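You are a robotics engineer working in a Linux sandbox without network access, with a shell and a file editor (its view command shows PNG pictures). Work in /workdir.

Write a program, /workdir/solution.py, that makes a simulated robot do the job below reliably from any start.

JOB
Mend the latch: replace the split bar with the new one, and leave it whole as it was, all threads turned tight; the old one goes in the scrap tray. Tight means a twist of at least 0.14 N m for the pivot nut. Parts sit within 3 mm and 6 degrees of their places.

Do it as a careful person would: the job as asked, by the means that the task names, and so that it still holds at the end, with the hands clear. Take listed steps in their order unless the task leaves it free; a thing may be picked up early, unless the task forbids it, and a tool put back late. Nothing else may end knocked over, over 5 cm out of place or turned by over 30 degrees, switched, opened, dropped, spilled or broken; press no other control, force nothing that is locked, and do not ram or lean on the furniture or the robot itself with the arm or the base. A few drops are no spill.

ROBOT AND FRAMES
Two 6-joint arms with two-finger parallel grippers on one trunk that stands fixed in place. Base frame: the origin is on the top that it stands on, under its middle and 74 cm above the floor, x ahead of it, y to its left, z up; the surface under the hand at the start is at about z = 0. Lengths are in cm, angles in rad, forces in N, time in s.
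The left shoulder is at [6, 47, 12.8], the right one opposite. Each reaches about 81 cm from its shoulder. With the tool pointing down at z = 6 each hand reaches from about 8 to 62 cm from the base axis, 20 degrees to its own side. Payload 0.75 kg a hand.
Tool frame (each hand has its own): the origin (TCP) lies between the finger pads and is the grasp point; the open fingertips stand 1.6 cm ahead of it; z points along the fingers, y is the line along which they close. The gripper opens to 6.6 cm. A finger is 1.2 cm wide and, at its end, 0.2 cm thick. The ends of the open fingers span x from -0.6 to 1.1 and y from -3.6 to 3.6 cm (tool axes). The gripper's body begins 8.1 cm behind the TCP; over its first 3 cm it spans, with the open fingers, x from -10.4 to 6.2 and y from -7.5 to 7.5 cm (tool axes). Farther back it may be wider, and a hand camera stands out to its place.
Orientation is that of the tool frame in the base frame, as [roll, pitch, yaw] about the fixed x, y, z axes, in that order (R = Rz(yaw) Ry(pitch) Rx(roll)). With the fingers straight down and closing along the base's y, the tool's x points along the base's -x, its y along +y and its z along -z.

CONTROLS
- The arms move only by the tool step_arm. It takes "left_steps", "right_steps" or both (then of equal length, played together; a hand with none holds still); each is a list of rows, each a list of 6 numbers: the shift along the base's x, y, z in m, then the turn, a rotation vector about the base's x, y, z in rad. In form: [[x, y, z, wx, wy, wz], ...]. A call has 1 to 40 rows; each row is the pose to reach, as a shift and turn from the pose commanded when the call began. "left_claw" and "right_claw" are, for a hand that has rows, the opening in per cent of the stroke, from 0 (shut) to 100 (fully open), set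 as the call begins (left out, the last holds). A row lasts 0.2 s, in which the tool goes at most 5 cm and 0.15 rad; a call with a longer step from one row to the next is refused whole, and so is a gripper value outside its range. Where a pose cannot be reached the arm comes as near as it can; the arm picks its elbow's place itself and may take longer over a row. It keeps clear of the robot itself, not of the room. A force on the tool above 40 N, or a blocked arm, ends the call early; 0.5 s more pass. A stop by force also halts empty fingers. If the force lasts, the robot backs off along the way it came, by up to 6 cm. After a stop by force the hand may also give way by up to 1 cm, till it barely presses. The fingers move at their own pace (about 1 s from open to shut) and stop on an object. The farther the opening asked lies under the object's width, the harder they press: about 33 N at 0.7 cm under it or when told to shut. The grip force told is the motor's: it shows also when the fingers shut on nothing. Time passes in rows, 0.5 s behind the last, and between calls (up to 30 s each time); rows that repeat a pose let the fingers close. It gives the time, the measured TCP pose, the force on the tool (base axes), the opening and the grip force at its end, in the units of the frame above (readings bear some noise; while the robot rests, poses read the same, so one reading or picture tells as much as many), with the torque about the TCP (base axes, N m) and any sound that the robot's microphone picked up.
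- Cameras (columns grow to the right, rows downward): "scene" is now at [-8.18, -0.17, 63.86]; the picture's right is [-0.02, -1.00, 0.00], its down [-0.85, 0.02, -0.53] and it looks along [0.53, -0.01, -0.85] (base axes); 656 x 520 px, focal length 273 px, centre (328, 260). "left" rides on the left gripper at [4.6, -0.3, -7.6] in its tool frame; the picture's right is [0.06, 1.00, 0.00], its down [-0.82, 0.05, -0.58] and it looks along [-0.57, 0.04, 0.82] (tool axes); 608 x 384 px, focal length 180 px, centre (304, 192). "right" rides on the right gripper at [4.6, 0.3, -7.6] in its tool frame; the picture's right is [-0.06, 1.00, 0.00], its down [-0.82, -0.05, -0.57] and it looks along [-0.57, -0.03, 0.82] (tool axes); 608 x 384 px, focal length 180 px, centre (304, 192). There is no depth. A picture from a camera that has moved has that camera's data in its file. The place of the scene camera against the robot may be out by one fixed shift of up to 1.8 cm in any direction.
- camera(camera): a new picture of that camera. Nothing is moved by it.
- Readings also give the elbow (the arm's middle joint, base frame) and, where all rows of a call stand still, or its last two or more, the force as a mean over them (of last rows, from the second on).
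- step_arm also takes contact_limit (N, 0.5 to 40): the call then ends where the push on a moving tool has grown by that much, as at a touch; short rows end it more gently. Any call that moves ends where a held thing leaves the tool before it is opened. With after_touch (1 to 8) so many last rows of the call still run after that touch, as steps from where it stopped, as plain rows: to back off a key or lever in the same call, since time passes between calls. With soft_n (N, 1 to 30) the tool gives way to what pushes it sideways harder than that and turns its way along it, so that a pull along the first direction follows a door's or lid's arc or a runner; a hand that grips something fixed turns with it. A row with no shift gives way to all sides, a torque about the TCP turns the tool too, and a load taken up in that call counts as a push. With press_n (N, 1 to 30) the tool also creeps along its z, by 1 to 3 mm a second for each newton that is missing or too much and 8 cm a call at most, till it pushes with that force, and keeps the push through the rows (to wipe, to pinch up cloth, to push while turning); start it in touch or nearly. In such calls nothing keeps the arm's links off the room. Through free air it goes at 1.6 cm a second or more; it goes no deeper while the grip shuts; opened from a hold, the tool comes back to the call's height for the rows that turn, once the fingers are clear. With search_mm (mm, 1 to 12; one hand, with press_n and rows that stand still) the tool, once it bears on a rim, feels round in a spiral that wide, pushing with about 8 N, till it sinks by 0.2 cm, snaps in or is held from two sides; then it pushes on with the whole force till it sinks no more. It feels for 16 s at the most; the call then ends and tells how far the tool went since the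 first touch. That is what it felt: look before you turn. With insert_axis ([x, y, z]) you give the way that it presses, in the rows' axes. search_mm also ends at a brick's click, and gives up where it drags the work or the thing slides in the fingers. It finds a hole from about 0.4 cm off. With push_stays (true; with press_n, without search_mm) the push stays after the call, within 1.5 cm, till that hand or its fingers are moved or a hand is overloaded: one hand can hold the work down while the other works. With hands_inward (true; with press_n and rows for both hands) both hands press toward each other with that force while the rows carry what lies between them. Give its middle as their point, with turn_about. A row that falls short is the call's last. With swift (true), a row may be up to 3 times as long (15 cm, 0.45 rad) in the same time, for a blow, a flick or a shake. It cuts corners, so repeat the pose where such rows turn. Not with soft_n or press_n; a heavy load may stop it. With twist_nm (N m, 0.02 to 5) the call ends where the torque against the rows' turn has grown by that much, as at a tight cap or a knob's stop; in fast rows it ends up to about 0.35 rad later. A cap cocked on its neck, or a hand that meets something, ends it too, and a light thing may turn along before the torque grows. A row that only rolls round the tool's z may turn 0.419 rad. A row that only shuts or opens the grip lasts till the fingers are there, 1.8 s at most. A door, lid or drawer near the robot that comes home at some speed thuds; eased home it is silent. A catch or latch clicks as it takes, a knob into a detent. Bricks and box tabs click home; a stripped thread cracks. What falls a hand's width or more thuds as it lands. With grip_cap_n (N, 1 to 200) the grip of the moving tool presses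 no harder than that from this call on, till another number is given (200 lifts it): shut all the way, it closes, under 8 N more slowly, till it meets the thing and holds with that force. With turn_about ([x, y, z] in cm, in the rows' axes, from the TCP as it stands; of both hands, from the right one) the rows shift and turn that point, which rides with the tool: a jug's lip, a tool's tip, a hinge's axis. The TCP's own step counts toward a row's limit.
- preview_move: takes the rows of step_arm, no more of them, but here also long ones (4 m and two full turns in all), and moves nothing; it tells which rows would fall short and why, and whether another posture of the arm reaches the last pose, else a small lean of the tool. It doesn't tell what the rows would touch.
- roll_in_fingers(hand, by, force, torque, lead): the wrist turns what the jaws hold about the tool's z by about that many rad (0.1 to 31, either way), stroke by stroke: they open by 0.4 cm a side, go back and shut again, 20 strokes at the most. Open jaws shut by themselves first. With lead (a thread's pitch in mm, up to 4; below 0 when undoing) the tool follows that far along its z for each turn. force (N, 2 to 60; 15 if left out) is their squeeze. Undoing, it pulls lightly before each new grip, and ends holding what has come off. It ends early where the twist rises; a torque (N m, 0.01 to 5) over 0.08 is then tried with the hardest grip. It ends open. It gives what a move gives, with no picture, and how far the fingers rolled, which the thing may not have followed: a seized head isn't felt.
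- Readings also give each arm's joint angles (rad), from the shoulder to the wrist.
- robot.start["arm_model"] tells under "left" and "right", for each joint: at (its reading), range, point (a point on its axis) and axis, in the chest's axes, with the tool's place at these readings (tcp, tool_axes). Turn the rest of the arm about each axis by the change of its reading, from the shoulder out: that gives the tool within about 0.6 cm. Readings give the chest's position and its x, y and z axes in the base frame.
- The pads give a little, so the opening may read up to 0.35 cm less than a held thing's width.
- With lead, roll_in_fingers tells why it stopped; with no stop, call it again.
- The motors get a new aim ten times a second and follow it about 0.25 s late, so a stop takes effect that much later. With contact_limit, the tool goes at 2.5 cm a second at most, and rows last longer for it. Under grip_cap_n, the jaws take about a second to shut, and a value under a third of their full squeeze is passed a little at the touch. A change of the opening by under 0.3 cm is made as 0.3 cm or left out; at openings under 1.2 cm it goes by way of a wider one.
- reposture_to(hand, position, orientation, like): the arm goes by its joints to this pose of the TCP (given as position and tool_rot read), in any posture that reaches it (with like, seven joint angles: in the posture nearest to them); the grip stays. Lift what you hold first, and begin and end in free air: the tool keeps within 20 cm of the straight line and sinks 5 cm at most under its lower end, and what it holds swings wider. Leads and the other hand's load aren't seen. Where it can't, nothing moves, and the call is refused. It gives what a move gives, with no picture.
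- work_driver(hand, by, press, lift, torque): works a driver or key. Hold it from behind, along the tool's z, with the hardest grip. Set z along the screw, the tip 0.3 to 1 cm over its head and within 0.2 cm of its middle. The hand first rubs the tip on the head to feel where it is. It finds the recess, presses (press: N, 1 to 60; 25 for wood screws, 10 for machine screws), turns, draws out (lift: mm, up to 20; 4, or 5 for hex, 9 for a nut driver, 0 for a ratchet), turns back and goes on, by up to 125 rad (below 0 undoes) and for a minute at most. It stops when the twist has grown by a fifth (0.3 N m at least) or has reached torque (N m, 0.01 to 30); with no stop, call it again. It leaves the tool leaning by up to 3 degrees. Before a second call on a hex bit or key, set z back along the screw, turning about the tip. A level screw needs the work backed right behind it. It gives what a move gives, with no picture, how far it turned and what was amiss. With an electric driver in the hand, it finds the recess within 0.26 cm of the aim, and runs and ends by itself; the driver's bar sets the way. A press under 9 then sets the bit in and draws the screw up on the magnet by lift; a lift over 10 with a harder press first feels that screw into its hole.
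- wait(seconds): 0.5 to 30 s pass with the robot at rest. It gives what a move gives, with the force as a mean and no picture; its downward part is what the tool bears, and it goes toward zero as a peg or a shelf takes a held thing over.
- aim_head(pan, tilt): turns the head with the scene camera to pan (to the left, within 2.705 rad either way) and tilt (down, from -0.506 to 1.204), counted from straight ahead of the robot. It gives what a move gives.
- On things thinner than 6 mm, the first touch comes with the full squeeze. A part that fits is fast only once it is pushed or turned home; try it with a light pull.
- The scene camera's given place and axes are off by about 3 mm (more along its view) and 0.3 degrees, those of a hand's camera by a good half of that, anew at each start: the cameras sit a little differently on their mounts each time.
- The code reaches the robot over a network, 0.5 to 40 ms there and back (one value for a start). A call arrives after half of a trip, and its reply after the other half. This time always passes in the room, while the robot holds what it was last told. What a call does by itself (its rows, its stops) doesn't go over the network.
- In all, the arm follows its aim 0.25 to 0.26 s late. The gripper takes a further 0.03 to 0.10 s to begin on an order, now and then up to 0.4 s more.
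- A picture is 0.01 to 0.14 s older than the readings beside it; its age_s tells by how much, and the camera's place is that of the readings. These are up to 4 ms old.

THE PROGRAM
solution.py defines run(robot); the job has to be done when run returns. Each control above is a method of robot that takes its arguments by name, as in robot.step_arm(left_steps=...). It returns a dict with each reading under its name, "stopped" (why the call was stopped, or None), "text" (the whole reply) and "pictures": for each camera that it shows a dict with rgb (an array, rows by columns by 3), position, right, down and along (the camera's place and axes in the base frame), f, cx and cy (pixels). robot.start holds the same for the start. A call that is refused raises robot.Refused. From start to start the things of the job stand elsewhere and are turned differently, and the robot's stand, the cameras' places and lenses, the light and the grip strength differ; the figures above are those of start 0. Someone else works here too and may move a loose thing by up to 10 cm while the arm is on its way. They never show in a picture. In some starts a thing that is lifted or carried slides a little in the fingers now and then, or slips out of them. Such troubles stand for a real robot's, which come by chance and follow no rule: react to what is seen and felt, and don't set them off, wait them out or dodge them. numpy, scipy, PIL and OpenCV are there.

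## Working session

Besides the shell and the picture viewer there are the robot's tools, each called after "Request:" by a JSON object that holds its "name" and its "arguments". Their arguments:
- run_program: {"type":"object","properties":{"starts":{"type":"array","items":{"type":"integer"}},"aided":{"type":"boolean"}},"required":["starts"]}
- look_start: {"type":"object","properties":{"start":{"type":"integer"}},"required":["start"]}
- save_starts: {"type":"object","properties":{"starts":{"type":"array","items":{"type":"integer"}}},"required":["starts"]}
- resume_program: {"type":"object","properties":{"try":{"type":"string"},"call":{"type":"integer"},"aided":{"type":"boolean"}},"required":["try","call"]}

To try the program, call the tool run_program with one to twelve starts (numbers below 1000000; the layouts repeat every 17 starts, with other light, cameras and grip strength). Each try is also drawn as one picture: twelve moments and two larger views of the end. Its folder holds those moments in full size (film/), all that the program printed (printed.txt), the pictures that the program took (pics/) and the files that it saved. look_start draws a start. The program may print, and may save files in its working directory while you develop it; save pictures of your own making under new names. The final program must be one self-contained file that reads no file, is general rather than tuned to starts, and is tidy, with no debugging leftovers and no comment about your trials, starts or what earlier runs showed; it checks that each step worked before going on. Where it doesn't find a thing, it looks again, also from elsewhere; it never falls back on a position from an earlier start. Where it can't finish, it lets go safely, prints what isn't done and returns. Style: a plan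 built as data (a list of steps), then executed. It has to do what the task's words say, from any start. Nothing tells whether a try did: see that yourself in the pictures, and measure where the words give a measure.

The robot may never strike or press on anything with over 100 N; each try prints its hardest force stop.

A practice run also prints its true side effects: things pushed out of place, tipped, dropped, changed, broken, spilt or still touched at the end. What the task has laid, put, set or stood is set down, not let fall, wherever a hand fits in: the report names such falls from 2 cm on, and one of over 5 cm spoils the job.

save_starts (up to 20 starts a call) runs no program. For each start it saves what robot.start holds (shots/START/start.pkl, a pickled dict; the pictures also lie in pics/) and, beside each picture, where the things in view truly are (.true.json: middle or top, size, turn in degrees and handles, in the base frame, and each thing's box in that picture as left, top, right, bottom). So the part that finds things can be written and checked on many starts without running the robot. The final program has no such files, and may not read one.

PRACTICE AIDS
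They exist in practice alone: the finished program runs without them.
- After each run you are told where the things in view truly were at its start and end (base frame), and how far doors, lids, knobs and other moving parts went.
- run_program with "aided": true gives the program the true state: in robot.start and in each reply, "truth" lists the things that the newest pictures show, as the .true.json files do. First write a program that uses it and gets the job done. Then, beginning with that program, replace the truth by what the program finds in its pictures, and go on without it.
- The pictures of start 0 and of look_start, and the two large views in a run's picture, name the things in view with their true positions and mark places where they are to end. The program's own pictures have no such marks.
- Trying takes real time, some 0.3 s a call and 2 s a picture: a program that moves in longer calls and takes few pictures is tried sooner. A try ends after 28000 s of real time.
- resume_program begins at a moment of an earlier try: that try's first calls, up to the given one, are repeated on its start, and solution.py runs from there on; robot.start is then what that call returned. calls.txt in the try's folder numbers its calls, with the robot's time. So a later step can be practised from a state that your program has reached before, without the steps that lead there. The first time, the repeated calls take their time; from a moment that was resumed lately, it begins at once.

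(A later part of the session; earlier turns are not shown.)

```bash
cd /workdir && cat src/d_arms.py src/e_bench.py
```

```text
# ---------------------------------------------------------------- arms

JOINTS = [0, 1, 3, 4, 5, 6]
PLAY = np.array([0.0045, 0.011, 0.007, 0.0015, 0.002, 0.0045])  # lag of each joint under friction
SAG = -0.021  # the tool's pitch lags its command by this much under gravity
STROKE = 6.6
WRIST_LENGTH = 20.0
FULL_REACH = 58.5
ROLL_LIMIT = 2.85


class Mishap(Exception):
    """Something went otherwise than planned."""


def downward(x, y, z, yaw):
    """A tool pose with the fingers down; at yaw 0 the hand's camera is on the -x side."""
    return flat(x, y, z, yaw) @ pose(rotation=np.diag([-1.0, 1.0, -1.0]))


def difference(goal, start):
    return np.concatenate([goal[:3, 3] - start[:3, 3], rotvec(goal @ inverse(start))])


def displaced(frame, change):
    return pose(frame[:3, 3] + change[:3], rotation(change[3:]) @ frame[:3, :3])


class Hand:
    """One arm. Poses given to it are true ones: `error` leads from the read pose to the true."""

    def __init__(self, robot, name):
        self.robot, self.name = robot, name
        self.side = 1 if name == "left" else -1
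        self.model = robot.start["arm_model"][name]
        self.chest = pose(robot.start["chest position"], np.transpose(robot.start["chest axes"]))
        self.shoulder = apply(self.chest, self.model["point"][1])
        self.note(robot.start)
        self.mount = inverse(self.read) @ Picture(robot.start["pictures"][name]).camera
        self.error = np.zeros(6)
        self.sighted = False
        self.slack = np.zeros(6)
        self.held = self.hold = None

    def note(self, reply):
        self.read = pose(reply[self.name + "_position"],
                         Rotation.from_euler("xyz", reply[self.name + "_tool_rot"]).as_matrix())
        self.angles = np.array(reply[self.name + "_joint angles"])[JOINTS]
        self.width = reply[self.name + "_width"]
        self.force = np.array(reply[self.name + "_wrist_force"])
        self.torque = np.array(reply[self.name + "_ft_torque"])

    @property
    def tool(self):
        return displaced(self.read, self.error)

    def picture(self):
        picture = Picture(self.robot.camera(camera=self.name)["pictures"][self.name])
        self.read = picture.camera @ inverse(self.mount)
        picture.camera = self.tool @ self.mount
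        return picture

    def fingers(self):
        return [(model, self.tool @ pose((0, side * self.width / 2, 0)))
                for side, model in FINGERS.items()]

    def kinematics(self, angles):
        """The tool's pose and the Jacobian at these joint angles."""
        frame, axes, points = self.chest, [], []
        for joint, angle in zip(JOINTS, angles):
            axis, point = np.array(self.model["axis"][joint]), self.model["point"][joint]
            axes.append(frame[:3, :3] @ axis)
            points.append(apply(frame, point))
            frame = frame @ turned(np.eye(4), axis * (angle - self.model["at"][joint]), point)
        tool = frame @ pose(self.model["tcp"], np.transpose(self.model["tool_axes"]))
        return tool, np.hstack([np.cross(axes, tool[:3, 3] - points), axes]).T

    def bearing(self, point):
        return np.arctan2(*(point - self.shoulder)[1::-1])

    def roll(self, tool):
        """How far the wrist is turned from its middle at this pose, seen from above."""
        return wrap(heading(tool) - np.pi - self.bearing(tool[:3, 3]))

    def strain(self, tool):
        """Zero for an easy pose, over one for a pose out of reach."""
        stretch = norm(apply(displaced(tool, -self.error), (0, 0, -WRIST_LENGTH)) - self.shoulder)
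        return max(0, 1 + (stretch - FULL_REACH) / 8, 1 + (abs(self.roll(tool)) - ROLL_LIMIT) / 0.2)

    def path(self, start, goal, pivot=(0, 0, 0), stride=2.5, swing=0.12):
        """Poses that take a point of the tool straight to its goal, within the wrist's range."""
        spin = (self.roll(goal) - self.roll(start)
                + self.bearing(goal[:3, 3]) - self.bearing(start[:3, 3]))
        lean = rotvec(inverse(flat(0, 0, 0, spin)) @ goal @ inverse(start))
        origin = apply(start, pivot)
        shift = apply(goal, pivot) - origin
        angle = abs(spin) + norm(lean)
        count = int(max((norm(shift) + angle * norm(pivot)) / stride, angle / swing)) + 1
        return [shifted(turned(turned(start, lean * part, origin), UP * spin * part, origin),
                        shift * part) for part in np.arange(1, count + 1) / count]

    @staticmethod
    def aim(tool, jacobian, slack):
        """The command under which the arm rests at this pose."""
        return displaced(tool, jacobian @ (slack * PLAY) + (0, 0, 0, *SAG * jacobian[3:, 4]))

    def command(self, rows, opening=None, **options):
        """Play rows of shifts and turns; tell whether they were stopped, and what was heard."""
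        options[self.name + "_steps"] = (np.array(rows) / (100, 100, 100, 1, 1, 1)).tolist()
        if opening is not None:
            options[self.name + "_claw"] = float(np.clip(100 * opening / STROKE, 0, 100))
        reply, before = self.robot.step_arm(**options), self.angles
        self.note(reply)
        self.slack = np.where(np.abs(self.angles - before) > 0.3 * PLAY,
                              np.sign(self.angles - before), self.slack)
        self.heard = " ".join(line for line in reply["text"].splitlines() if "heard" in line)
        if self.held and self.width < 1.2:
            raise Mishap(f"the {self.held} slipped out of the {self.name} hand")
        return reply["stopped"]

    def follow(self, path, opening=None, **options):
        """Go through these poses, leading each joint by its play; tell why it stopped, if so."""
        while path:
            angles, slack = self.angles, self.slack
            model, jacobian = self.kinematics(angles)
            offset, aim = difference(self.read, model), self.aim(self.read, jacobian, slack)
            rows = []
            while path and len(rows) < 38 and not (rows and norm(rows[-1][3:]) > 2.8):
                goal, before = displaced(path.pop(0), -self.error), angles
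                for _ in range(2):
                    change = np.linalg.solve(jacobian, difference(goal, displaced(model, offset)))
                    angles = angles + np.clip(change, -0.3, 0.3)
                    model, jacobian = self.kinematics(angles)
                slack = np.where(np.abs(angles - before) > 0.15 * PLAY, np.sign(angles - before), slack)
                rows.append(difference(self.aim(goal, jacobian, slack), aim))
            rows = self.eased(rows)
            stopped = self.command(rows + rows[-1:], opening, **options)
            self.slack = np.zeros(6) if stopped else np.clip(slack + (angles - self.angles) / PLAY, -1, 1)
            if stopped:
                return stopped
        return None

    @staticmethod
    def eased(rows):
        """The rows with any step that is too long for one row cut down to size."""
        result, last = [], np.eye(4)
        for row in rows:
            step = difference(displaced(np.eye(4), row), last)
            last = displaced(last, step / max(1, norm(step[:3]) / 4.8, norm(step[3:]) / 0.148))
            result.append(difference(last, np.eye(4)))
        return result

    def move(self, goal, opening=None, stride=2.5, **options):
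        return self.follow(self.path(self.tool, goal, stride=stride), opening, **options)

    def settle(self, goal, tolerance=0.15):
        """Close in on a pose nearby; tell how far off the tool stays."""
        for attempt in range(6):
            miss = difference(goal, self.tool)
            off = max(norm(miss[:3] * (1, 1, 0.6)), 8 * norm(miss[3:]))
            if off < tolerance or attempt == 5:
                return off
            if self.move(goal):
                raise Mishap(f"the {self.name} hand met something")

    def jaws(self, opening, **options):
        self.command(np.zeros((1, 6)), opening, **options)

    def spin(self, angle, pace=0.4, **options):
        """Turn the last joint alone, anticlockwise from above; tell why it stopped, if so."""
        axis = -self.aim(self.read, self.kinematics(self.angles)[1], self.slack)[:3, 2]
        calls = int(abs(angle) / pace / 39) + 1
        count = int(abs(angle) / calls / pace) + 1
        rows = [[0, 0, 0, *(axis * angle / calls * (k + 1) / count)] for k in range(count)]
        for _ in range(calls):
            stopped = self.command(rows, **options)
            if stopped:
                return stopped
        return None

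# ---------------------------------------------------------------- the bench and what lies on it

SEATS = {"old bar": flat(0, 0, 2.2), "new bar": flat(0, 0, 2.2),
         "staple": flat(0.62, -16, 2.2), "nut": flat(0, 0, 3.68)}
WIDTHS = {"old bar": 2.8, "new bar": 2.8, "staple": 2.4, "nut": 3.0}
BOARD_TOP = 2.2
TRAVEL_HEIGHT = 11.0


def middle(name):
    """The pose of the middle of a thing's underside, in its own frame."""
    corners = MODELS[name].corners
    return flat(*(corners.min(0) + corners.max(0))[:2] / 2)


def spreads(shift, rise, lean, yaw):
    return (shift, shift, rise, lean * DEG, lean * DEG, yaw * DEG)


class Bench:
    """Where things are believed to be, and the looking that keeps the belief true."""

    def __init__(self, robot):
        self.robot = robot
        self.hands = [Hand(robot, "left"), Hand(robot, "right")]
        self.places = {}
        self.fitted = {"old bar", "staple", "nut"}
        self.scene_error = np.eye(4)

    def place(self, name):
        for hand in self.hands:
            if hand.held == name:
                return hand.tool @ hand.hold
        return self.places[name]

    def on_board(self, place):
        """A pose in the board's frame."""
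        return inverse(self.places["board"]) @ place

    def things(self, *but):
        return [(MODELS[name], self.place(name)) for name in self.places if name not in but]

    def park(self, hand):
        goal = downward(24, 36 * hand.side, 25, 0)
        if norm(difference(goal, hand.tool)[:3]) > 4:
            above = shifted(hand.tool, UP * np.clip(25 - hand.tool[2, 3], 0, 8))
            if hand.follow(hand.path(hand.tool, above) + hand.path(above, goal, stride=4)):
                raise Mishap(f"the {hand.name} hand met something on its way back")

    def travel(self, hand, goal, opening=None):
        """Take the empty hand up, across and down to a pose, with the other one out of the way."""
        for other in self.hands:
            if other is not hand:
                self.park(other)
        corners = [hand.tool] + [shifted(frame, UP * max(0, TRAVEL_HEIGHT - frame[2, 3]))
                                 for frame in (hand.tool, goal)] + [goal]
        path = [frame for a, b in zip(corners, corners[1:]) for frame in hand.path(a, b, stride=3.5)]
        if hand.follow(path, opening):
            raise Mishap(f"the {hand.name} hand met something on its way")

    def sight_board(self, hand, picture):
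        """Learn from the board where the hand truly is; tell whether the board was seen."""
        board = self.places["board"]
        spread = spreads(0.35, 0.3, 1.2, 1.2) if hand.sighted else spreads(1.0, 0.8, 3, 3)
        with_hand = hand.fingers() + ([(MODELS[hand.held], self.place(hand.held))] if hand.held else [])
        found = fit(picture, MODELS["board"], board, pose(hand.tool[:3, 3]), spread,
                    with_hand, self.things("board", hand.held))
        if found.support < 0.7 or found.extent < 50:
            return False
        hand.error = difference(board @ inverse(found.pose) @ hand.tool, hand.read)
        hand.sighted = True
        picture.camera = hand.tool @ hand.mount
        return True

    def sight_held(self, hand, picture):
        """Learn how the held part lies in the fingers; tell whether it was seen."""
        found = fit(picture, MODELS[hand.held], self.place(hand.held), hand.tool,
                    (0.35, 0.15, 0.25, 1 * DEG, (1.5 if hand.held == "nut" else 4) * DEG, 1 * DEG),
                    hand.fingers() + self.things(hand.held))
        if found.support < 0.55:
            return False
        hand.hold = inverse(hand.tool) @ found.pose
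        return True

    def sight_part(self, hand, picture, name, spread):
        """Learn where a part lies that the hand is over; tell whether it was seen."""
        guess = self.places[name]
        pivot = guess @ middle(name)
        found = fit(picture, MODELS[name], guess, pivot, spread, hand.fingers() + self.things(name))
        if found.support < 0.55:
            return False
        self.places[name] = found.pose
        return True

    def best_match(self, picture, name, hand=None):
        """The likeliest pose of a thing anywhere in a picture."""
        model, resting = MODELS[name], inverse(middle(name))
        others = self.things(name) + (hand.fingers() if hand else [])
        riders = [(MODELS[part], SEATS[part]) for part in sorted(self.fitted) if name == "board"]
        best = Fit(None)
        for x, y, yaw, _ in candidates(picture, model, resting, others, riders, 2):
            for turn in (0, np.pi):
                pivot = flat(x, y, 0, yaw + turn)
                guess = pivot @ resting
                found = fit(picture, model, guess, pivot,
                            spreads(1, 1 if name == "board" else 0.2, 0.4, 2), others,
                            [(part, guess @ seat) for part, seat in riders])
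                best = max(best, found, key=lambda one: one.support)
        return best

    def overview(self):
        picture = Picture(self.robot.camera(camera="scene")["pictures"]["scene"])
        picture.camera = self.scene_error @ picture.camera
        return picture

    def survey(self):
        for hand in self.hands:
            self.park(hand)
        self.robot.aim_head(pan=0.0, tilt=1.0)
        picture = self.overview()
        seen = self.best_match(picture, "board").pose
        board = flat(*seen[:2, 3], 0, heading(seen))
        self.scene_error = pose(-UP * seen[2, 3])
        picture.camera = self.scene_error @ picture.camera
        self.places = {"board": board, **{name: board @ SEATS[name] for name in sorted(self.fitted)}}
        for name in ("tray", "new bar"):
            self.places[name] = self.best_match(picture, name).pose
```

```bash
cd /workdir && cat src/f_routes.py src/g_skills.py
```

```text
# ---------------------------------------------------------------- grips and routes

CARRY_HEIGHT = {"old bar": 7.0, "new bar": 7.0, "staple": 5.6, "nut": 5.4}
GAPE = 1.5  # how much wider than a part the fingers open


def grips(name, on_latch):
    """Tool poses in a part's frame by which it can be held, the better ones first."""
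    if name == "nut":
        return [downward(0, 0, 2.3, turn * np.pi / 4) for turn in range(8)]
    if name == "staple":
        return [downward(0, 0, 3.25, yaw) for yaw in (0, np.pi)]
    if on_latch:
        return [downward(0, -along, 1.85, -np.pi / 2) for along in (4, 5.5, 7)]
    return [downward(0, -along, 1.85, yaw) for along in (13, 16, 8, 19, 5, 22)
            for yaw in (-np.pi / 2, np.pi / 2)]


def raised(place, height):
    return shifted(place, UP * max(0, height - place[2, 3]))


def clearance(points, things):
    """About how far the points stay from the things."""
    least = np.inf
    for model, place in things:
        local = apply(inverse(place), points)
        for solid in model.solids:
            least = min(least, (local @ solid.planes[:, :3].T + solid.planes[:, 3]).max(1).min())
    return least


def footprint(name, place):
    """Points all over a part's underside."""
    low, high = MODELS[name].corners.min(0), MODELS[name].corners.max(0)
    return apply(place, [(x, y, 0.6) for x in np.linspace(low[0], high[0], 3)
                         for y in np.linspace(low[1], high[1], 19)])


class Router:
    """Chooses hands, grips and ways by which the parts can be moved."""

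    def __init__(self, bench):
        self.bench = bench

    def crowding(self, points):
        """How far points reach toward the robot itself, or past the latch where tall things stand."""
        local = apply(inverse(self.bench.places["board"]), points)
        depths = [np.minimum(local[:, 0] - 10, local[:, 1] + 34), local[:, 1] - 16,
                  7 - np.hypot(*points[:, :2].T)]
        depths += [16 - np.hypot(*(points - hand.shoulder)[:, :2].T) for hand in self.bench.hands]
        return max(0, np.max(depths))

    def effort(self, hand, name, place, grip):
        """How awkward it is to hold a part so at this place; infinite where it can't be done."""
        tool = place @ grip
        strain = hand.strain(raised(place, CARRY_HEIGHT[name]) @ grip)
        if strain > 1:
            return np.inf
        outside = [(x * (0.7 + 0.25 * rise), y * ((WIDTHS[name] + GAPE) / 2 + 0.3 + 0.4 * rise), 1.6 - rise)
                   for x in (-1, 0, 1) for y in (-1, 1) for rise in (0.4, 1.5, 2.5)]
        room = clearance(apply(tool, outside), self.bench.things(name))
        trunk = np.hypot(*apply(tool, [(-10.4, 0, 0), (0, 0, 0), (6.2, 0, 0)])[:, :2].T).min()
        return (strain ** 2 + 0.03 * abs(hand.roll(tool))
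                + 10 * max(0, 0.6 - room) + 0.3 * max(0, 11 - trunk))

    def best_leg(self, name, source, targets, on_latch):
        """The cost, hand, grip and target of the easiest way to move a part in one go."""
        best = (np.inf, None, None, None)
        for hand in self.bench.hands:
            for rank, grip in enumerate(grips(name, on_latch)):
                taking = self.effort(hand, name, source, grip) + 0.1 * rank * (name != "nut")
                for target in targets if taking < best[0] else ():
                    cost = (taking + self.effort(hand, name, target, grip)
                            + 0.15 * abs(hand.roll(target @ grip) - hand.roll(source @ grip))
                            + 0.01 * norm((target @ grip - source @ grip)[:3, 3]))
                    if cost < best[0]:
                        best = (cost, hand, grip, target)
        return best

    def free_spots(self, name):
        """Poses on the bench in front of the latch where a part can be laid, each with a cost."""
        others = self.bench.things(name)
        for x, y, turn in np.ndindex(5, 11, 18):
            place = flat(14 + 3 * x, 4 * y - 20, 0, turn * np.pi / 9) @ inverse(middle(name))
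            points = footprint(name, place)
            room = clearance(points, others) if self.crowding(points - (2, 0, 0)) == 0 else 0
            if room > 1.2:
                yield place, 1.5 + max(0, 3 - room)

    def first_leg(self, name, targets, to_latch):
        """Hand, grip and target for a part's next move; the target is a stopover if one is needed."""
        source, from_latch = self.bench.places[name], name in self.bench.fitted
        best = self.best_leg(name, source, targets, from_latch or to_latch)
        for spot, extra in self.free_spots(name) if best[0] > 3 else ():
            cost, *leg = self.best_leg(name, source, [spot], from_latch)
            if cost + extra < best[0]:
                cost += extra + self.best_leg(name, spot, targets, to_latch)[0]
                best = (cost, *leg) if cost < best[0] else best
        if best[0] == np.inf:
            raise Mishap(f"no hand can move the {name} from where it lies")
        return best[1:]

    def route(self, hand, goal):
        """Tool poses that carry the held part level to a pose, turning it where there is room."""
        centre = hand.hold @ middle(hand.held)
        corners = apply(hand.hold, MODELS[hand.held].solids[0].corners)
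        start, end = hand.tool, goal @ inverse(hand.hold)
        first, last = (start @ centre)[:3, 3], (end @ centre)[:3, 3]

        def cost(path):
            points = np.array([apply(tool, corners) for tool in path])
            return (sum(self.crowding(some) ** 2 + 100 * max(0, hand.strain(tool) - 1)
                        for tool, some in zip(path, points)) + 0.02 * len(path))

        ways = [[start, end]]
        for x, part in np.ndindex(4, 5):
            via = first + (last - first) * part / 4
            via[0] = 20 + 4.5 * x
            ways.append([start, shifted(start, via - first), shifted(end, via - last), end])
        return min(([tool for a, b in zip(way, way[1:]) for tool in hand.path(a, b, centre[:3, 3], 2.0)]
                    for way in ways), key=cost)

# ---------------------------------------------------------------- the work

SWING = 5.7 * DEG  # here the bar is out from under the keeper, and still short of the staple's pin
SWEEP = 2.75  # the wrist turns the nut from this far on one side to as far on the other
PITCH = 0.125
ASIDE = {"nut": flat(-4.4, 2.4, BOARD_TOP), "staple": flat(-5.4, -17, BOARD_TOP, np.pi / 2)}


class Mender(Bench):
    """The skills that the job takes. Each can be begun again after a mishap."""

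    def __init__(self, robot):
        super().__init__(robot)
        self.router = Router(self)

    def holder(self, name):
        return next((hand for hand in self.hands if hand.held == name), None)

    def look(self, hand):
        """At the latch: learn where the hand and what it holds truly are."""
        picture = hand.picture()
        if not self.sight_board(hand, picture):
            raise Mishap("the latch board is not in sight")
        if hand.held and not self.sight_held(hand, picture):
            raise Mishap(f"the {hand.held} is not in sight")
        return picture

    def take(self, hand, name, grip):
        """Look at a part on the way down to it, and shut the fingers on it."""
        self.travel(hand, shifted(self.places[name] @ grip, UP * 6), WIDTHS[name] + GAPE)
        for height, spread in ((3.5, spreads(0.8, 0.5, 1.5, 4)), (0, spreads(0.3, 0.3, 1, 1.5))):
            picture = hand.picture()
            anchored = self.sight_board(hand, picture)
            if not (anchored if name in self.fitted else self.sight_part(hand, picture, name, spread)):
                raise Mishap(f"the {name} is not where it was")
            goal = shifted(self.places[name] @ grip, UP * height)
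            if not height and hand.move(goal, contact_limit=20):
                raise Mishap(f"the fingers met something on their way to the {name}")
            hand.settle(goal, 0.25)
        self.grasp(hand, name, grip)

    def grasp(self, hand, name, grip):
        """Shut the fingers, which centres the part between them and squares it to the pads."""
        hand.jaws(0)
        if abs(hand.width - WIDTHS[name]) > 0.35:
            raise Mishap(f"the fingers did not get hold of the {name}")
        miss = difference(inverse(hand.tool) @ self.places[name] @ grip, np.eye(4))
        hand.held, hand.hold = name, displaced(np.eye(4), miss * (1, 0, 1, 0, 1, 0)) @ inverse(grip)

    def release(self, hand, rise=0.0):
        name = hand.held
        self.places[name], hand.held = self.place(name), None
        hand.jaws(WIDTHS[name] + GAPE)
        if rise and hand.move(shifted(hand.tool, UP * rise)):
            raise Mishap(f"the fingers did not come clear of the {name}")

    def bring(self, hand, place, tolerance):
        """Close in on a pose for the held part."""
        return hand.settle(place @ inverse(hand.hold), tolerance)

    def lift(self, hand):
        """Raise the held part straight up to its carrying height."""
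        place = self.place(hand.held)
        rise = raised(place, CARRY_HEIGHT[hand.held])[2, 3] - place[2, 3]
        if rise > 0.5 and hand.move(shifted(hand.tool, UP * rise), stride=0.6):
            raise Mishap(f"the {hand.held} is caught")
        self.fitted.discard(hand.held)
        picture = hand.picture()
        self.sight_board(hand, picture)
        if not self.sight_held(hand, picture):
            raise Mishap(f"the {hand.held} is not in sight")

    def carry(self, hand, target):
        """Take the held part to above a pose."""
        if hand.follow(self.router.route(hand, raised(target, CARRY_HEIGHT[hand.held]))):
            raise Mishap(f"the {hand.held} met something on its way")

    def lower(self, hand, target, force=8):
        """Let the held part down to a pose till it bears; tell how far above that it stands."""
        hand.move(shifted(target @ inverse(hand.hold), -UP * 0.5), stride=0.5, contact_limit=force)
        return hand.tool[2, 3] - (target @ inverse(hand.hold))[2, 3]

    def lay(self, hand, target):
        """Set the held part down, let go, and see how it lies."""
        name = hand.held
        self.bring(hand, shifted(target, UP * 3), 0.3)
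        if all(self.lower(hand, shifted(target, -UP * 0.4)) > 1.2 for _ in range(2)):
            raise Mishap(f"something is in the way of the {name}")
        self.release(hand, 5)
        picture = hand.picture()
        self.sight_board(hand, picture)
        if not self.sight_part(hand, picture, name, spreads(0.5, 0.4, 1.5, 3)):
            raise Mishap(f"the {name} is not where it was laid")

    def fetch(self, name, targets, to_latch):
        """Bring a part to above one of the targets, by a stopover if need be; give hand and target."""
        for _ in range(3):
            hand = self.holder(name)
            if hand:
                target = self.bound[name]
            else:
                hand, grip, target = self.router.first_leg(name, targets, to_latch)
                self.bound[name] = target
                self.take(hand, name, grip)
            if name in self.fitted and name.endswith("bar"):
                self.swing(hand, SWING)
            self.lift(hand)
            self.carry(hand, target)
            if any(np.allclose(target, one) for one in targets):
                return hand, target
            self.lay(hand, target)
        raise Mishap(f"the {name} could not be brought to its place")

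    def swing(self, hand, angle):
        """Turn the held bar about the stud."""
        board = self.places["board"]
        for _ in range(4):
            self.look(hand)
            miss = angle - heading(self.on_board(self.place(hand.held)))
            if abs(miss) < 0.5 * DEG:
                return
            goal = turned(hand.tool, UP * miss, board[:3, 3])
            if hand.follow(hand.path(hand.tool, goal, swing=0.02)):
                break
        raise Mishap(f"the {hand.held} does not swing")

    def insert(self, hand, seat, rim):
        """Lower the held part over its stud or pins, whose tops stand `rim` above its seat."""
        for _ in range(5):
            for height, tolerance in ((0.9, 0.2), (0.3, 0.07)):
                self.look(hand)
                self.bring(hand, shifted(seat, UP * (rim + height)), tolerance)
            self.look(hand)
            if self.lower(hand, seat, 10) < rim - 0.45:
                return
            hand.move(shifted(seat, UP * (rim + 0.9)) @ inverse(hand.hold))
        raise Mishap(f"the {hand.held} does not go on")

    # The nut.

    def nut_grip(self, hand, roll, height):
        """The tool's pose on the nut, with the wrist at this turn."""
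        stud = self.places["board"][:3, 3]
        return downward(*stud[:2], height + 2.3, hand.bearing(stud) + roll)

    def regrip(self, hand, roll, height):
        self.release(hand)
        hand.spin(roll - hand.roll(hand.tool))
        hand.settle(self.nut_grip(hand, roll, height), 0.25)
        grip = grips("nut", True)[0]
        self.places["nut"] = hand.tool @ inverse(grip)
        self.grasp(hand, "nut", grip)

    def comes_off(self, hand):
        """Try the held part with a light pull."""
        height = hand.tool[2, 3]
        for _ in range(3):
            hand.command(np.zeros((5, 6)), press_n=4, insert_axis=[0, 0, 1])
            if hand.tool[2, 3] - height > 0.7:
                return True
            if hand.force[2] < -9:
                break
        return False

    def unscrew_nut(self):
        height = self.places["nut"][2, 3]
        hand = min(self.hands, key=lambda one: one.strain(self.nut_grip(one, 0, height)))
        self.take(hand, "nut", inverse(self.places["nut"]) @ self.nut_grip(hand, -SWEEP, height))
        for stroke in range(14):
            hand.spin(SWEEP - hand.roll(hand.tool))
            height += PITCH * SWEEP / np.pi
            if self.comes_off(hand):
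                self.fitted.discard("nut")
                return
            self.regrip(hand, -SWEEP, min(height, 4.5))
        raise Mishap("the nut does not come off")
```

```bash
cd /workdir && cat dev/build.py dev/harness.py dev/x2.py dev/x4.py; ls runs/013_start1 runs/013_start1/*/ | head -150
```

```text
"""build.py [script] [state.pkl]: concatenate src + harness + script into solution.py; 'final' leaves the harness out"""
import sys, glob, re, base64, pickle, zlib
src = '\n'.join(open(f).read() for f in sorted(glob.glob('/workdir/src/*.py')))
if sys.argv[1] == 'final':
    src = ''.join(l for l in src.splitlines(True) if 'result.debug' not in l)
else:
    state = 'None'
    if len(sys.argv) > 2:
        st = pickle.load(open(sys.argv[2], 'rb'))
        for p in st['start']['pictures'].values(): p['rgb'] = p['rgb'][:8, :8].copy()
        state = "__import__('base64').b64decode(%r)" % base64.b64encode(pickle.dumps(st))
    src += open('/workdir/dev/harness.py').read() + '\nSTATE = ' + state + '\n' + open(sys.argv[1]).read()
open('/workdir/solution.py', 'w').write(src)

# ================= development harness (not part of the final program)
import pickle as _pk, time as _time, os as _os
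np.set_printoptions(precision=2, suppress=True, linewidth=200)
class Spy:
    def __init__(s, robot, start=None, n=0):
        s._r = robot; s.start = start or robot.start; s.Refused = robot.Refused; s.n = n; s.truth = []; s.last = dict(robot.start); s.shots = 0
    def __getattr__(s, name):
        f = getattr(s._r, name)
        def call(**kw):
            rep = f(**kw); s.n += 1
            s.last.update({k: v for k, v in rep.items() if k != 'pictures'})
            if name == 'camera':
                s.truth = rep.get('truth', []); s.shots += 1
                tr = ' '.join('%s%s y%s t%s' % (t['name'].split()[-1] if 'bar' not in t['name'] else t['name'], t['centre'], t['yaw'], t.get('tilt')) for t in s.truth if t['name'] in ('split bar', 'new bar', 'latch staple', 'pivot nut'))
                print('#%d camera %s %s' % (s.n, kw['camera'], tr))
                d = dict(s.last); d['pictures'] = rep['pictures']; d['truth'] = s.truth
                if KEEP: _pk.dump(d, open('shot_%03d.pkl' % s.n, 'wb'))
                return rep
            h = 'left' if 'left_steps' in kw or kw.get('hand') == 'left' else 'right'
            rows = kw.get(h + '_steps')
            extra = {k: v for k, v in kw.items() if not k.endswith('_steps')}
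            txt = [l for l in rep['text'].split('\n') if not l.startswith(('t:', 'left', 'right', 'chest', 'head'))]
            print('#%d %s t%.0f' % (s.n, h[0] if name == 'step_arm' else name, rep.get('t', 0)), ('%dx%s' % (len(rows), np.array(rows[-1]) * (100, 100, 100, 1, 1, 1))) if rows else '', extra or '',
                  'p', rep.get(h + '_position'), 'r', rep.get(h + '_tool_rot'), 'F', rep.get(h + '_wrist_force'), 'T', rep.get(h + '_ft_torque'), 'w', rep.get(h + '_width'), [t[:150] for t in txt] or '')
            return rep
        return call
KEEP = True
SPY = None
_fit = fit
def _draw(pic, r, sc=1.5):
    im = cv2.resize(np.clip(pic.rgb[..., ::-1] - 6, 0, 255).astype('u1'), None, fx=sc, fy=sc, interpolation=cv2.INTER_CUBIC)
    if hasattr(r, 'debug'):
        o, px, dist, st, miss = r.debug
        for p, n, d, s, m in zip(px, o.normal, dist, st, miss):
            q = (p + n * (d - m) + .5) * sc - .5
            cv2.circle(im, tuple((q * 16).astype(int)), 16, (0, 255, 0) if s > .5 and abs(m) < 1 else ((0, 0, 255) if s <= .5 else (255, 0, 255)), -1, cv2.LINE_AA, 4)
    return im
_count = [0]
def fit(picture, model, guess, pivot, spread, others=(), carried=(), **kw):
    r = _fit(picture, model, guess, pivot, spread, others, carried, **kw)
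    name = [k for k, m in MODELS.items() if m is model][0]
    _count[0] += 1
    c = r.pose @ middle(name) if name != 'board' else r.pose
    print('     fit%d %s sup %.2f ext %.0f at %s yaw %.1f tilt %.1f change %s %s' % (_count[0], name, r.support, r.extent, c[:3, 3], heading(c) / DEG, tilt(c) / DEG, getattr(r, 'change', np.zeros(6))[:3], getattr(r, 'change', np.zeros(6))[3:] / DEG))
    if KEEP:
        cv2.imwrite('fit_%03d.jpg' % _count[0], _draw(picture, r))
        mn = lambda things: [([k for k, m in {**MODELS, **FINGERS}.items() if m is t][0], p) for t, p in things]
        _pk.dump((SPY.n, picture.camera, name, guess, pivot, spread, mn(others), mn(carried)), open('fit_%03d.pkl' % _count[0], 'wb'))
    return r
def save_state(b, tag):
    st = dict(start={k: v for k, v in SPY.start.items()}, last=dict(SPY.last), n=SPY.n, bench={k: v for k, v in b.__dict__.items() if k not in ('robot', 'hands', 'router')},
              hands=[{k: v for k, v in h.__dict__.items() if k != 'robot'} for h in b.hands])
    _pk.dump(st, open('state_%03d.pkl' % SPY.n, 'wb')); print('=== state', SPY.n, tag)
def open_bench(robot, state=None):
    global SPY
    if state is None:
        SPY = Spy(robot); return Mender(SPY)
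    st = _pk.loads(state)
    SPY = Spy(robot, st['start'], st['n']); SPY.last = st['last']
    b = Mender(SPY); b.__dict__.update(st['bench'])
    for h, d in zip(b.hands, st['hands']): h.__dict__.update(d)
    return b
def run(robot):
    b = open_bench(robot, STATE)
    b.bound = {}
    b.survey()
    b.unscrew_nut()
    save_state(b, 'nut off')
    h = b.holder('nut')
    board = b.places['board']
    t = flat(*(board @ ASIDE['nut'])[:3, 3], heading(b.place('nut')))
    b.lift(h); b.carry(h, t); b.look(h); b.lay(h, t)
    save_state(b, 'nut aside')
    h, t = b.fetch('staple', [board @ ASIDE['staple'] @ flat(0, 0, 0, a) for a in (0, np.pi)], False)
    b.look(h); b.lay(h, t)
    save_state(b, 'staple aside')
    tray = b.places['tray']
    h, t = b.fetch('old bar', [tray @ flat(0, 0, 0.4, a) @ inverse(middle('old bar')) for a in (0, np.pi)], False)
    save_state(b, 'over tray')
    p = h.picture(); b.sight_held(h, p); b.sight_part(h, p, 'tray', spreads(1, .6, 2, 3))
    b.lay(h, b.places['tray'] @ inverse(tray) @ t)
    save_state(b, 'scrapped')
    h, t = b.fetch('new bar', [board @ flat(0, 0, 2.2, SWING)], True)
    b.look(h)
    save_state(b, 'over stud')
def run(robot):
    b = open_bench(robot, STATE)
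    board = b.places['board']
    h = b.holder('new bar')
    b.insert(h, board @ flat(0, 0, 2.2, SWING), 2.5)
    b.look(h)
    save_state(b, 'bar on')
    b.swing(h, 0.8 * DEG)
    b.release(h, 5)
    p = h.picture(); b.sight_board(h, p); b.sight_part(h, p, 'new bar', spreads(.2, .3, 1, 1))
    b.fitted.add('new bar')
    save_state(b, 'bar in')
    h, t = b.fetch('staple', [board @ SEATS['staple'] @ flat(0, 0, 0, a) for a in (0, np.pi)], True)
    save_state(b, 'staple over')
    b.insert(h, t, 1.3)
    b.look(h)
    save_state(b, 'staple on')
    for k in range(4):
        h.command([[0, 0, -.3, 0, 0, 0]] * 3)
        b.look(h)
        if h.force[2] > 25: break
    h.command([[0, 0, .6, 0, 0, 0]] * 2)
    b.release(h, 5)
    p = h.picture(); b.sight_board(h, p); b.sight_part(h, p, 'staple', spreads(.2, .3, 1, 1))
    save_state(b, 'staple in')
runs/013_start1:
calls.txt
film
film.png
fit_001.jpg
fit_001.pkl
fit_002.jpg
fit_002.pkl
fit_003.jpg
fit_003.pkl
fit_004.jpg
fit_004.pkl
fit_005.jpg
fit_005.pkl
fit_006.jpg
fit_006.pkl
fit_007.jpg
fit_007.pkl
fit_008.jpg
fit_008.pkl
fit_009.jpg
fit_009.pkl
fit_010.jpg
fit_010.pkl
fit_011.jpg
fit_011.pkl
fit_012.jpg
fit_012.pkl
fit_013.jpg
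fit_013.pkl
fit_014.jpg
fit_014.pkl
fit_015.jpg
fit_015.pkl
fit_016.jpg
fit_016.pkl
fit_017.jpg
fit_017.pkl
fit_018.jpg
fit_018.pkl
fit_019.jpg
fit_019.pkl
fit_020.jpg
fit_020.pkl
fit_021.jpg
fit_021.pkl
fit_022.jpg
fit_022.pkl
fit_023.jpg
fit_023.pkl
fit_024.jpg
fit_024.pkl
fit_025.jpg
fit_025.pkl
fit_026.jpg
fit_026.pkl
fit_027.jpg
fit_027.pkl
fit_028.jpg
fit_028.pkl
fit_029.jpg
fit_029.pkl
fit_030.jpg
fit_030.pkl
fit_031.jpg
fit_031.pkl
fit_032.jpg
fit_032.pkl
fit_033.jpg
fit_033.pkl
fit_034.jpg
fit_034.pkl
fit_035.jpg
fit_035.pkl
fit_036.jpg
fit_036.pkl
fit_037.jpg
fit_037.pkl
fit_038.jpg
fit_038.pkl
fit_039.jpg
fit_039.pkl
fit_040.jpg
fit_040.pkl
fit_041.jpg
fit_041.pkl
fit_042.jpg
fit_042.pkl
pics
printed.txt
shot_148.pkl
shot_151.pkl
shot_157.pkl
shot_159.pkl
shot_160.pkl
shot_162.pkl
shot_164.pkl
shot_166.pkl
shot_169.pkl
shot_171.pkl
shot_174.pkl
shot_180.pkl
shot_182.pkl
shot_185.pkl
shot_189.pkl
shot_191.pkl
shot_193.pkl
shot_195.pkl
shot_197.pkl
shot_199.pkl
shot_203.pkl
solution.py
state_159.pkl
state_169.pkl
state_181.pkl
state_191.pkl
state_203.pkl

runs/013_start1/film/:
00_126s.png
01_133s.png
02_150s.png
03_158s.png
04_178s.png
05_188s.png
06_211s.png
07_222s.png
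08_249s.png
09_262s.png
10_293s.png
11_297s.png

runs/013_start1/pics/:
178_left.json
178_left.png
179_left.json
179_left.png
182_left.json
182_left.png
188_left.json
188_left.png
190_left.json
190_left.png
191_left.json
191_left.png
194_left.json
194_left.png
196_left.json
196_left.png
198_left.json
```

```bash
cd /workdir && cut -c1-330 runs/013_start1/printed.txt | head -70; cat dev/mont.py
```

```text
#148 camera left new bar[39.0, 6.3, 8.7] y-84.0 t4 staple[32.4, 1.0, 3.6] y180.0 t0 nut[32.4, 21.0, 3.5] y-51.0 t0 split bar[36.6, -22.0, 2.4] y180.0 t0
     fit1 board sup 0.99 ext 119 at [36.8  17.15  0.01] yaw -0.2 tilt 0.0 change [0.01 0.   0.01] [ 0.   -0.01  0.  ]
     fit2 new bar sup 0.93 ext 88 at [37.82  5.52  6.69] yaw 5.6 tilt 4.1 change [ 0.  0. -0.] [ 0.13 -0.04  0.01]
#149 l t238 2x[-0.14 -0.35 -1.34 -0.04 -0.06  0.  ]  p [38.14, 10.55, 6.61] r [3.129, 0.014, 1.687] F [6.2, -6.7, -1.9] T [0.06, 0.07, -0.04] w 2.7 
#150 l t239 2x[ 0.32  0.31  0.92 -0.02 -0.01  0.01]  p [38.3, 10.65, 7.42] r [3.119, 0.03, 1.691] F [6.3, -6.9, -1.8] T [0.11, 0.01, -0.04] w 2.7 
#151 camera left new bar[39.1, 6.0, 7.5] y-84.0 t0 staple[32.4, 1.0, 3.6] y180.0 t0 nut[32.4, 21.0, 3.5] y-51.0 t0 split bar[36.6, -22.0, 2.4] y180.0 t0
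     fit3 board sup 0.99 ext 113 at [36.76 17.1   0.08] yaw -0.2 tilt 0.1 change [-0.03 -0.03  0.09] [-0.08 -0.04 -0.  ]
     fit4 new bar sup 0.94 ext 89 at [38.13  5.11  5.46] yaw 5.6 tilt 0.1 change [ 0.02 -0.   -0.02] [ 0.06  0.11 -0.01]
#152 l t240 2x[-0.4  -0.16 -0.5   0.   -0.01 -0.01]  p [38.07, 10.67, 6.95] r [3.114, 0.035, 1.691] F [6.3, -6.7, -2.3] T [0.08, 0.08, -0.08] w 2.7 
#153 l t241 2x[ 0.33 -0.02 -0.64  0.01  0.01 -0.  ]  p [38.08, 10.57, 7.26] r [3.121, 0.03, 1.693] F [-5.9, 5.8, -2.0] T [0.04, -0.06, 0.04] w 2.7 
#154 l t242 2x[ 0.03  0.21 -0.43  0.   -0.   -0.  ]  p [38.25, 10.4, 7.14] r [3.114, 0.039, 1.684] F [0.8, -2.0, 1.2] T [0.08, 0.09, 0.06] w 2.7 
#155 l t243 2x[-0.1   0.16 -0.12  0.01  0.01  0.01]  p [38.11, 10.57, 6.85] r [3.117, 0.033, 1.684] F [1.9, -3.0, 0.6] T [0.08, 0.04, -0.05] w 2.7 
#156 l t244 2x[ 0.15 -0.22  0.39 -0.01 -0.    0.01]  p [38.11, 10.56, 7.15] r [3.124, 0.028, 1.693] F [-6.2, 5.8, -0.7] T [0.04, -0.07, -0.08] w 2.7 
#157 camera left new bar[39.0, 5.9, 7.2] y-84.0 t0 staple[32.4, 1.0, 3.6] y180.0 t0 nut[32.4, 21.0, 3.5] y-51.0 t0 split bar[36.6, -22.0, 2.4] y180.0 t0
     fit5 board sup 0.99 ext 116 at [36.8  17.17 -0.02] yaw -0.2 tilt 0.0 change [ 0.01  0.03 -0.02] [0.03 0.01 0.01]
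     fit6 new bar sup 0.93 ext 89 at [37.95  5.06  5.2 ] yaw 5.7 tilt 0.4 change [ 0.02 -0.   -0.02] [ 0.04  0.07 -0.  ]
#158 l t246 9x[-0.14  0.34 -3.72  0.   -0.   -0.  ] {'contact_limit': 10} p [38.22, 10.45, 5.9] r [3.113, 0.04, 1.695] F [-1.8, 2.4, -0.5] T [-0.18, -0.04, 0.05] w 2.7 ["stopped in row 7 (left hand): the force on the tool changed by as much as was asked; the commanded pose now lies on the row's line, as far along as th"]
#159 camera left new bar[39.1, 5.7, 5.5] y-84.0 t5 staple[32.4, 1.0, 3.6] y180.0 t0 nut[32.4, 21.0, 3.5] y-51.0 t0 split bar[36.6, -22.0, 2.4] y180.0 t0
     fit7 board sup 0.98 ext 115 at [36.77 17.14 -0.01] yaw -0.2 tilt 0.1 change [-0.02 -0.   -0.  ] [-0.02 -0.05 -0.  ]
     fit8 new bar sup 0.95 ext 85 at [38.08  5.16  3.63] yaw 5.7 tilt 4.2 change [ 0.04 -0.02 -0.05] [-0.08  4.73  0.1 ]
=== state 159 bar on
#160 camera left new bar[39.1, 5.7, 5.5] y-84.0 t5 staple[32.4, 1.0, 3.6] y180.0 t0 nut[32.4, 21.0, 3.5] y-51.0 t0 split bar[36.6, -22.0, 2.4] y180.0 t0
     fit9 board sup 0.98 ext 118 at [36.79 17.14 -0.01] yaw -0.2 tilt 0.0 change [-0.   -0.   -0.01] [ 0.   -0.03  0.  ]
     fit10 new bar sup 0.95 ext 85 at [38.1   5.14  3.48] yaw 5.9 tilt 5.5 change [-0.08  0.01  0.05] [-0.06  1.22 -0.1 ]
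#161 l t249 6x[-0.88 -0.14  0.33 -0.   -0.01 -0.1 ]  p [37.99, 10.45, 5.91] r [3.107, 0.047, 1.63] F [7.9, -8.6, 0.3] T [0.12, 0.0, 0.82] w 2.74 
#162 camera left new bar[38.7, 5.7, 5.5] y-86.0 t5 staple[32.4, 1.0, 3.6] y180.0 t0 nut[32.4, 21.0, 3.5] y-51.0 t0 split bar[36.6, -22.0, 2.4] y180.0 t0
     fit11 board sup 0.97 ext 138 at [36.78 17.15  0.02] yaw -0.1 tilt 0.1 change [-0.01  0.01  0.03] [-0.03 -0.05  0.03]
     fit12 new bar sup 0.94 ext 84 at [37.72  5.1   3.48] yaw 3.7 tilt 5.5 change [-0.02  0.01 -0.  ] [-0.05  0.43 -1.55]
#163 l t251 4x[-0.33 -0.1   0.   -0.   -0.01 -0.05]  p [37.68, 10.54, 5.9] r [3.108, 0.046, 1.579] F [7.2, -7.4, -0.3] T [-0.02, -0.01, 0.54] w 2.74 
#164 camera left new bar[38.2, 5.7, 5.4] y-88.0 t5 staple[32.4, 1.0, 3.6] y180.0 t0 nut[32.4, 21.0, 3.5] y-51.0 t0 split bar[36.6, -22.0, 2.4] y180.0 t0
     fit13 board sup 0.97 ext 147 at [36.8  17.14  0.  ] yaw -0.2 tilt 0.0 change [ 0.01 -0.   -0.  ] [0.03 0.04 0.01]
     fit14 new bar sup 0.92 ext 80 at [37.18  5.16  3.48] yaw 1.3 tilt 5.5 change [-0.01  0.   -0.  ] [ 0.01  0.05 -0.47]
#165 l t252 2x[-0.11  0.02 -0.03  0.    0.   -0.01]  p [37.55, 10.58, 5.9] r [3.108, 0.045, 1.562] F [5.3, -6.7, 1.3] T [0.04, 0.06, 0.62] w 2.74 
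#166 camera left new bar[37.9, 5.8, 5.4] y-90.0 t5 staple[32.4, 1.0, 3.6] y180.0 t0 nut[32.4, 21.0, 3.5] y-51.0 t0 split bar[36.6, -22.0, 2.4] y180.0 t0
     fit15 board sup 0.98 ext 153 at [36.78 17.18  0.01] yaw -0.2 tilt 0.0 change [0.   0.03 0.02] [-0.01  0.05  0.01]
     fit16 new bar sup 0.93 ext 80 at [36.96  5.15  3.39] yaw 0.3 tilt 6.0 change [-0.06  0.    0.03] [-0.09  0.53 -0.04]
#167 l t254 1x[0. 0. 0. 0. 0. 0.] {'left_claw': 65.15151515151516} p [37.0, 10.26, 5.78] r [3.106, 0.038, 1.532] F [5.1, -5.7, -0.4] T [0.02, 0.06, 0.11] w 4.33 
#168 l t255 4x[ 0.18 -0.21  5.43 -0.01 -0.01  0.  ]  p [36.97, 10.26, 10.69] r [3.11, 0.035, 1.525] F [0.0, 0.1, -2.8] T [-0.05, -0.06, 0.05] w 4.33 
#169 camera left new bar[37.9, 5.9, 4.9] y-89.0 t3 staple[32.4, 1.0, 3.6] y180.0 t0 nut[32.4, 21.0, 3.5] y-51.0 t0 split bar[36.6, -22.0, 2.4] y180.0 t0
     fit17 board sup 0.88 ext 160 at [36.79 17.15 -0.03] yaw -0.3 tilt 0.2 change [-0.04  0.   -0.03] [ 0.03 -0.15 -0.08]
     fit18 new bar sup 0.96 ext 95 at [36.9   5.26  3.13] yaw 0.5 tilt 4.4 change [-0.06  0.08 -0.27] [-1.57  0.2   0.14]
=== state 169 bar in
#170 l t262 7x[-5.45 -9.57  0.1  -0.01  0.03  0.07] {'left_claw': 59.09090909090909} p [31.86, 0.56, 11.92] r [3.117, 0.061, 1.587] F [-5.5, 9.3, -2.2] T [-0.06, -0.01, -0.06] w 3.92 
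#171 camera left new bar[37.9, 5.9, 4.9] y-89.0 t3 staple[32.4, 1.0, 3.6] y180.0 t0 nut[32.4, 21.0, 3.5] y-51.0 t0 split bar[36.6, -22.0, 2.4] y180.0 t0
     fit19 board sup 0.95 ext 163 at [36.62 17.   -0.07] yaw -0.3 tilt 0.5 change [-0.1  -0.1   0.03] [-0.18  0.48 -0.1 ]
     fit20 staple sup 0.82 ext 76 at [31.42  0.11  2.88] yaw -90.3 tilt 2.7 change [ 0.03 -0.01  0.24] [ 0.1  -1.22  0.02]
#172 l t264 2x[ 0.1   0.23 -1.65 -0.04 -0.    0.  ]  p [31.85, 0.59, 9.27] r [3.128, 0.089, 1.601] F [5.8, -9.8, 0.1] T [0.08, 0.0, 0.02] w 3.92 
#173 l t265 2x[-0.18 -0.52  0.81 -0.01 -0.01 -0.01]  p [31.77, 0.42, 9.71] r [3.117, 0.091, 1.592] F [4.0, -4.3, -2.4] T [0.01, 0.05, -0.03] w 3.92 
#174 camera left new bar[37.9, 5.9, 4.9] y-89.0 t3 staple[32.4, 1.0, 3.6] y180.0 t0 nut[32.4, 21.0, 3.5] y-51.0 t0 split bar[36.6, -22.0, 2.4] y180.0 t0
     fit21 board sup 0.93 ext 163 at [36.74 17.17  0.07] yaw -0.1 tilt 0.1 change [0.01 0.01 0.08] [0.02 0.14 0.08]
     fit22 staple sup 0.84 ext 90 at [31.42  0.33  2.49] yaw -90.4 tilt 2.1 change [-0.24 -0.   -0.38] [-0.02  0.61 -0.13]
#175 l t268 3x[-0.34  0.66 -5.4   0.04  0.02 -0.  ] {'contact_limit': 20} p [31.27, 0.81, 5.78] r [3.128, 0.084, 1.587] F [-2.3, 3.7, 0.5] T [-0.05, -0.01, 0.01] w 3.92 
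#176 l t269 2x[ 0.66 -0.01  0.04  0.   -0.    0.02]  p [31.57, 0.87, 5.55] r [3.129, 0.075, 1.593] F [-4.9, 8.2, -0.1] T [-0.08, -0.01, -0.05] w 3.92 
#177 l t270 2x[-0.26 -0.41  0.28 -0.   -0.   -0.02]  p [31.78, 0.6, 5.8] r [3.126, 0.078, 1.593] F [-3.4, 7.9, -0.6] T [-0.05, -0.05, 0.08] w 3.92 
#178 l t272 1x[0. 0. 0. 0. 0. 0.] {'left_claw': 0.0} p [31.79, 0.56, 5.82] r [3.128, 0.073, 1.592] F [-4.2, 7.9, -0.1] T [-0.07, -0.04, 0.08] w 2.29 
#179 l t274 7x[ 0.05 -0.09  4.28 -0.02 -0.01 -0.  ]  p [31.76, 0.58, 8.46] r [3.129, 0.07, 1.586] F [0.1, -0.5, -4.0] T [-0.09, 0.02, 0.03] w 2.29 
#180 camera left new bar[37.9, 5.9, 4.9] y-89.0 t3 staple[32.2, 1.0, 6.2] y179.0 t0 nut[32.4, 21.0, 3.5] y-51.0 t0 split bar[36.6, -22.0, 2.4] y180.0 t0
     fit23 board sup 0.91 ext 108 at [36.81 17.14  0.  ] yaw -0.2 tilt 0.1 change [-0.   -0.   -0.02] [ 0.05 -0.07 -0.06]
     fit24 staple sup 0.90 ext 78 at [31.28  0.11  4.78] yaw -90.5 tilt 1.0 change [-0.26 -0.31  0.43] [ 0.15  3.11 -0.1 ]
#181 l t278 15x[ 5.98  1.58 -0.36 -0.03  0.1   1.59]  p [37.38, 1.82, 9.74] r [-3.124, 0.061, -3.122] F [-6.2, 9.8, -1.8] T [-0.04, -0.02, -0.06] w 2.29 
=== state 181 staple over
#182 camera left new bar[37.9, 5.9, 4.9] y-89.0 t3 staple[38.0, 2.5, 7.5] y-90.0 t2 nut[32.4, 21.0, 3.5] y-51.0 t0 split bar[36.6, -22.0, 2.4] y180.0 t0
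     fit25 board sup 0.93 ext 235 at [37.11 16.96 -0.06] yaw -0.3 tilt 0.6 change [ 0.19 -0.21 -0.1 ] [ 0.17 -0.53 -0.15]
     fit26 staple sup 0.88 ext 86 at [37.12  1.67  6.12] yaw -0.1 tilt 1.3 change [-0.01  0.01 -0.01] [-0.01  0.32 -0.15]
#183 l t279 2x[ 0.17 -0.4  -2.37 -0.01 -0.   -0.  ]  p [37.69, 1.24, 7.89] r [-3.098, 0.072, -3.114] F [1.2, -1.0, 2.0] T [0.08, 0.03, 0.01] w 2.29 
#184 l t280 2x[-0.01  0.15  1.12 -0.01 -0.01 -0.01]  p [37.65, 1.37, 7.81] r [-3.105, 0.07, -3.114] F [4.3, -7.7, 0.1] T [-0.01, 0.02, 0.06] w 2.29 
#185 camera left new bar[37.9, 5.9, 4.9] y-89.0 t3 staple[38.3, 2.0, 5.5] y-90.0 t1 nut[32.4, 21.0, 3.5] y-51.0 t0 split bar[36.6, -22.0, 2.4] y180.0 t0
     fit27 board sup 0.91 ext 167 at [36.78 17.09  0.08] yaw -0.1 tilt 0.2 change [ 0.04 -0.07  0.04] [0.13 0.1  0.09]
     fit28 staple sup 0.85 ext 83 at [37.4   1.2   4.17] yaw 0.3 tilt 0.1 change [-0.   -0.    0.01] [ 0.02  0.07 -0.02]
#186 l t282 2x[-0.5  -0.33 -1.58  0.01  0.01 -0.02]  p [37.67, 1.32, 7.26] r [-3.107, 0.07, -3.123] F [0.8, -1.5, 2.2] T [0.06, 0.1, 0.07] w 2.29 
import sys, glob, cv2, numpy as np
def mont(files, out, cols=2, sc=1.5, flip=False, crop=None):
    ims=[]
    for f in files:
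        im=cv2.imread(f) if isinstance(f,str) else f
        if crop: im=im[crop[1]:crop[3],crop[0]:crop[2]]
        if flip: im=im[::-1,::-1]
        im=cv2.resize(np.ascontiguousarray(im),None,fx=sc,fy=sc,interpolation=cv2.INTER_CUBIC)
        if isinstance(f,str): cv2.putText(im,f.split('/')[-1],(5,18),0,0.6,(0,255,255),1)
        ims.append(im)
    H=max(i.shape[0] for i in ims); W=max(i.shape[1] for i in ims)
    ims=[np.pad(i,((0,H-i.shape[0]),(0,W-i.shape[1]),(0,0))) for i in ims]
    while len(ims)%cols: ims.append(ims[0]*0)
    cv2.imwrite(out,np.vstack([np.hstack(ims[i:i+cols]) for i in range(0,len(ims),cols)]))
```

View /workdir/runs/013_start1/fit_008.jpg

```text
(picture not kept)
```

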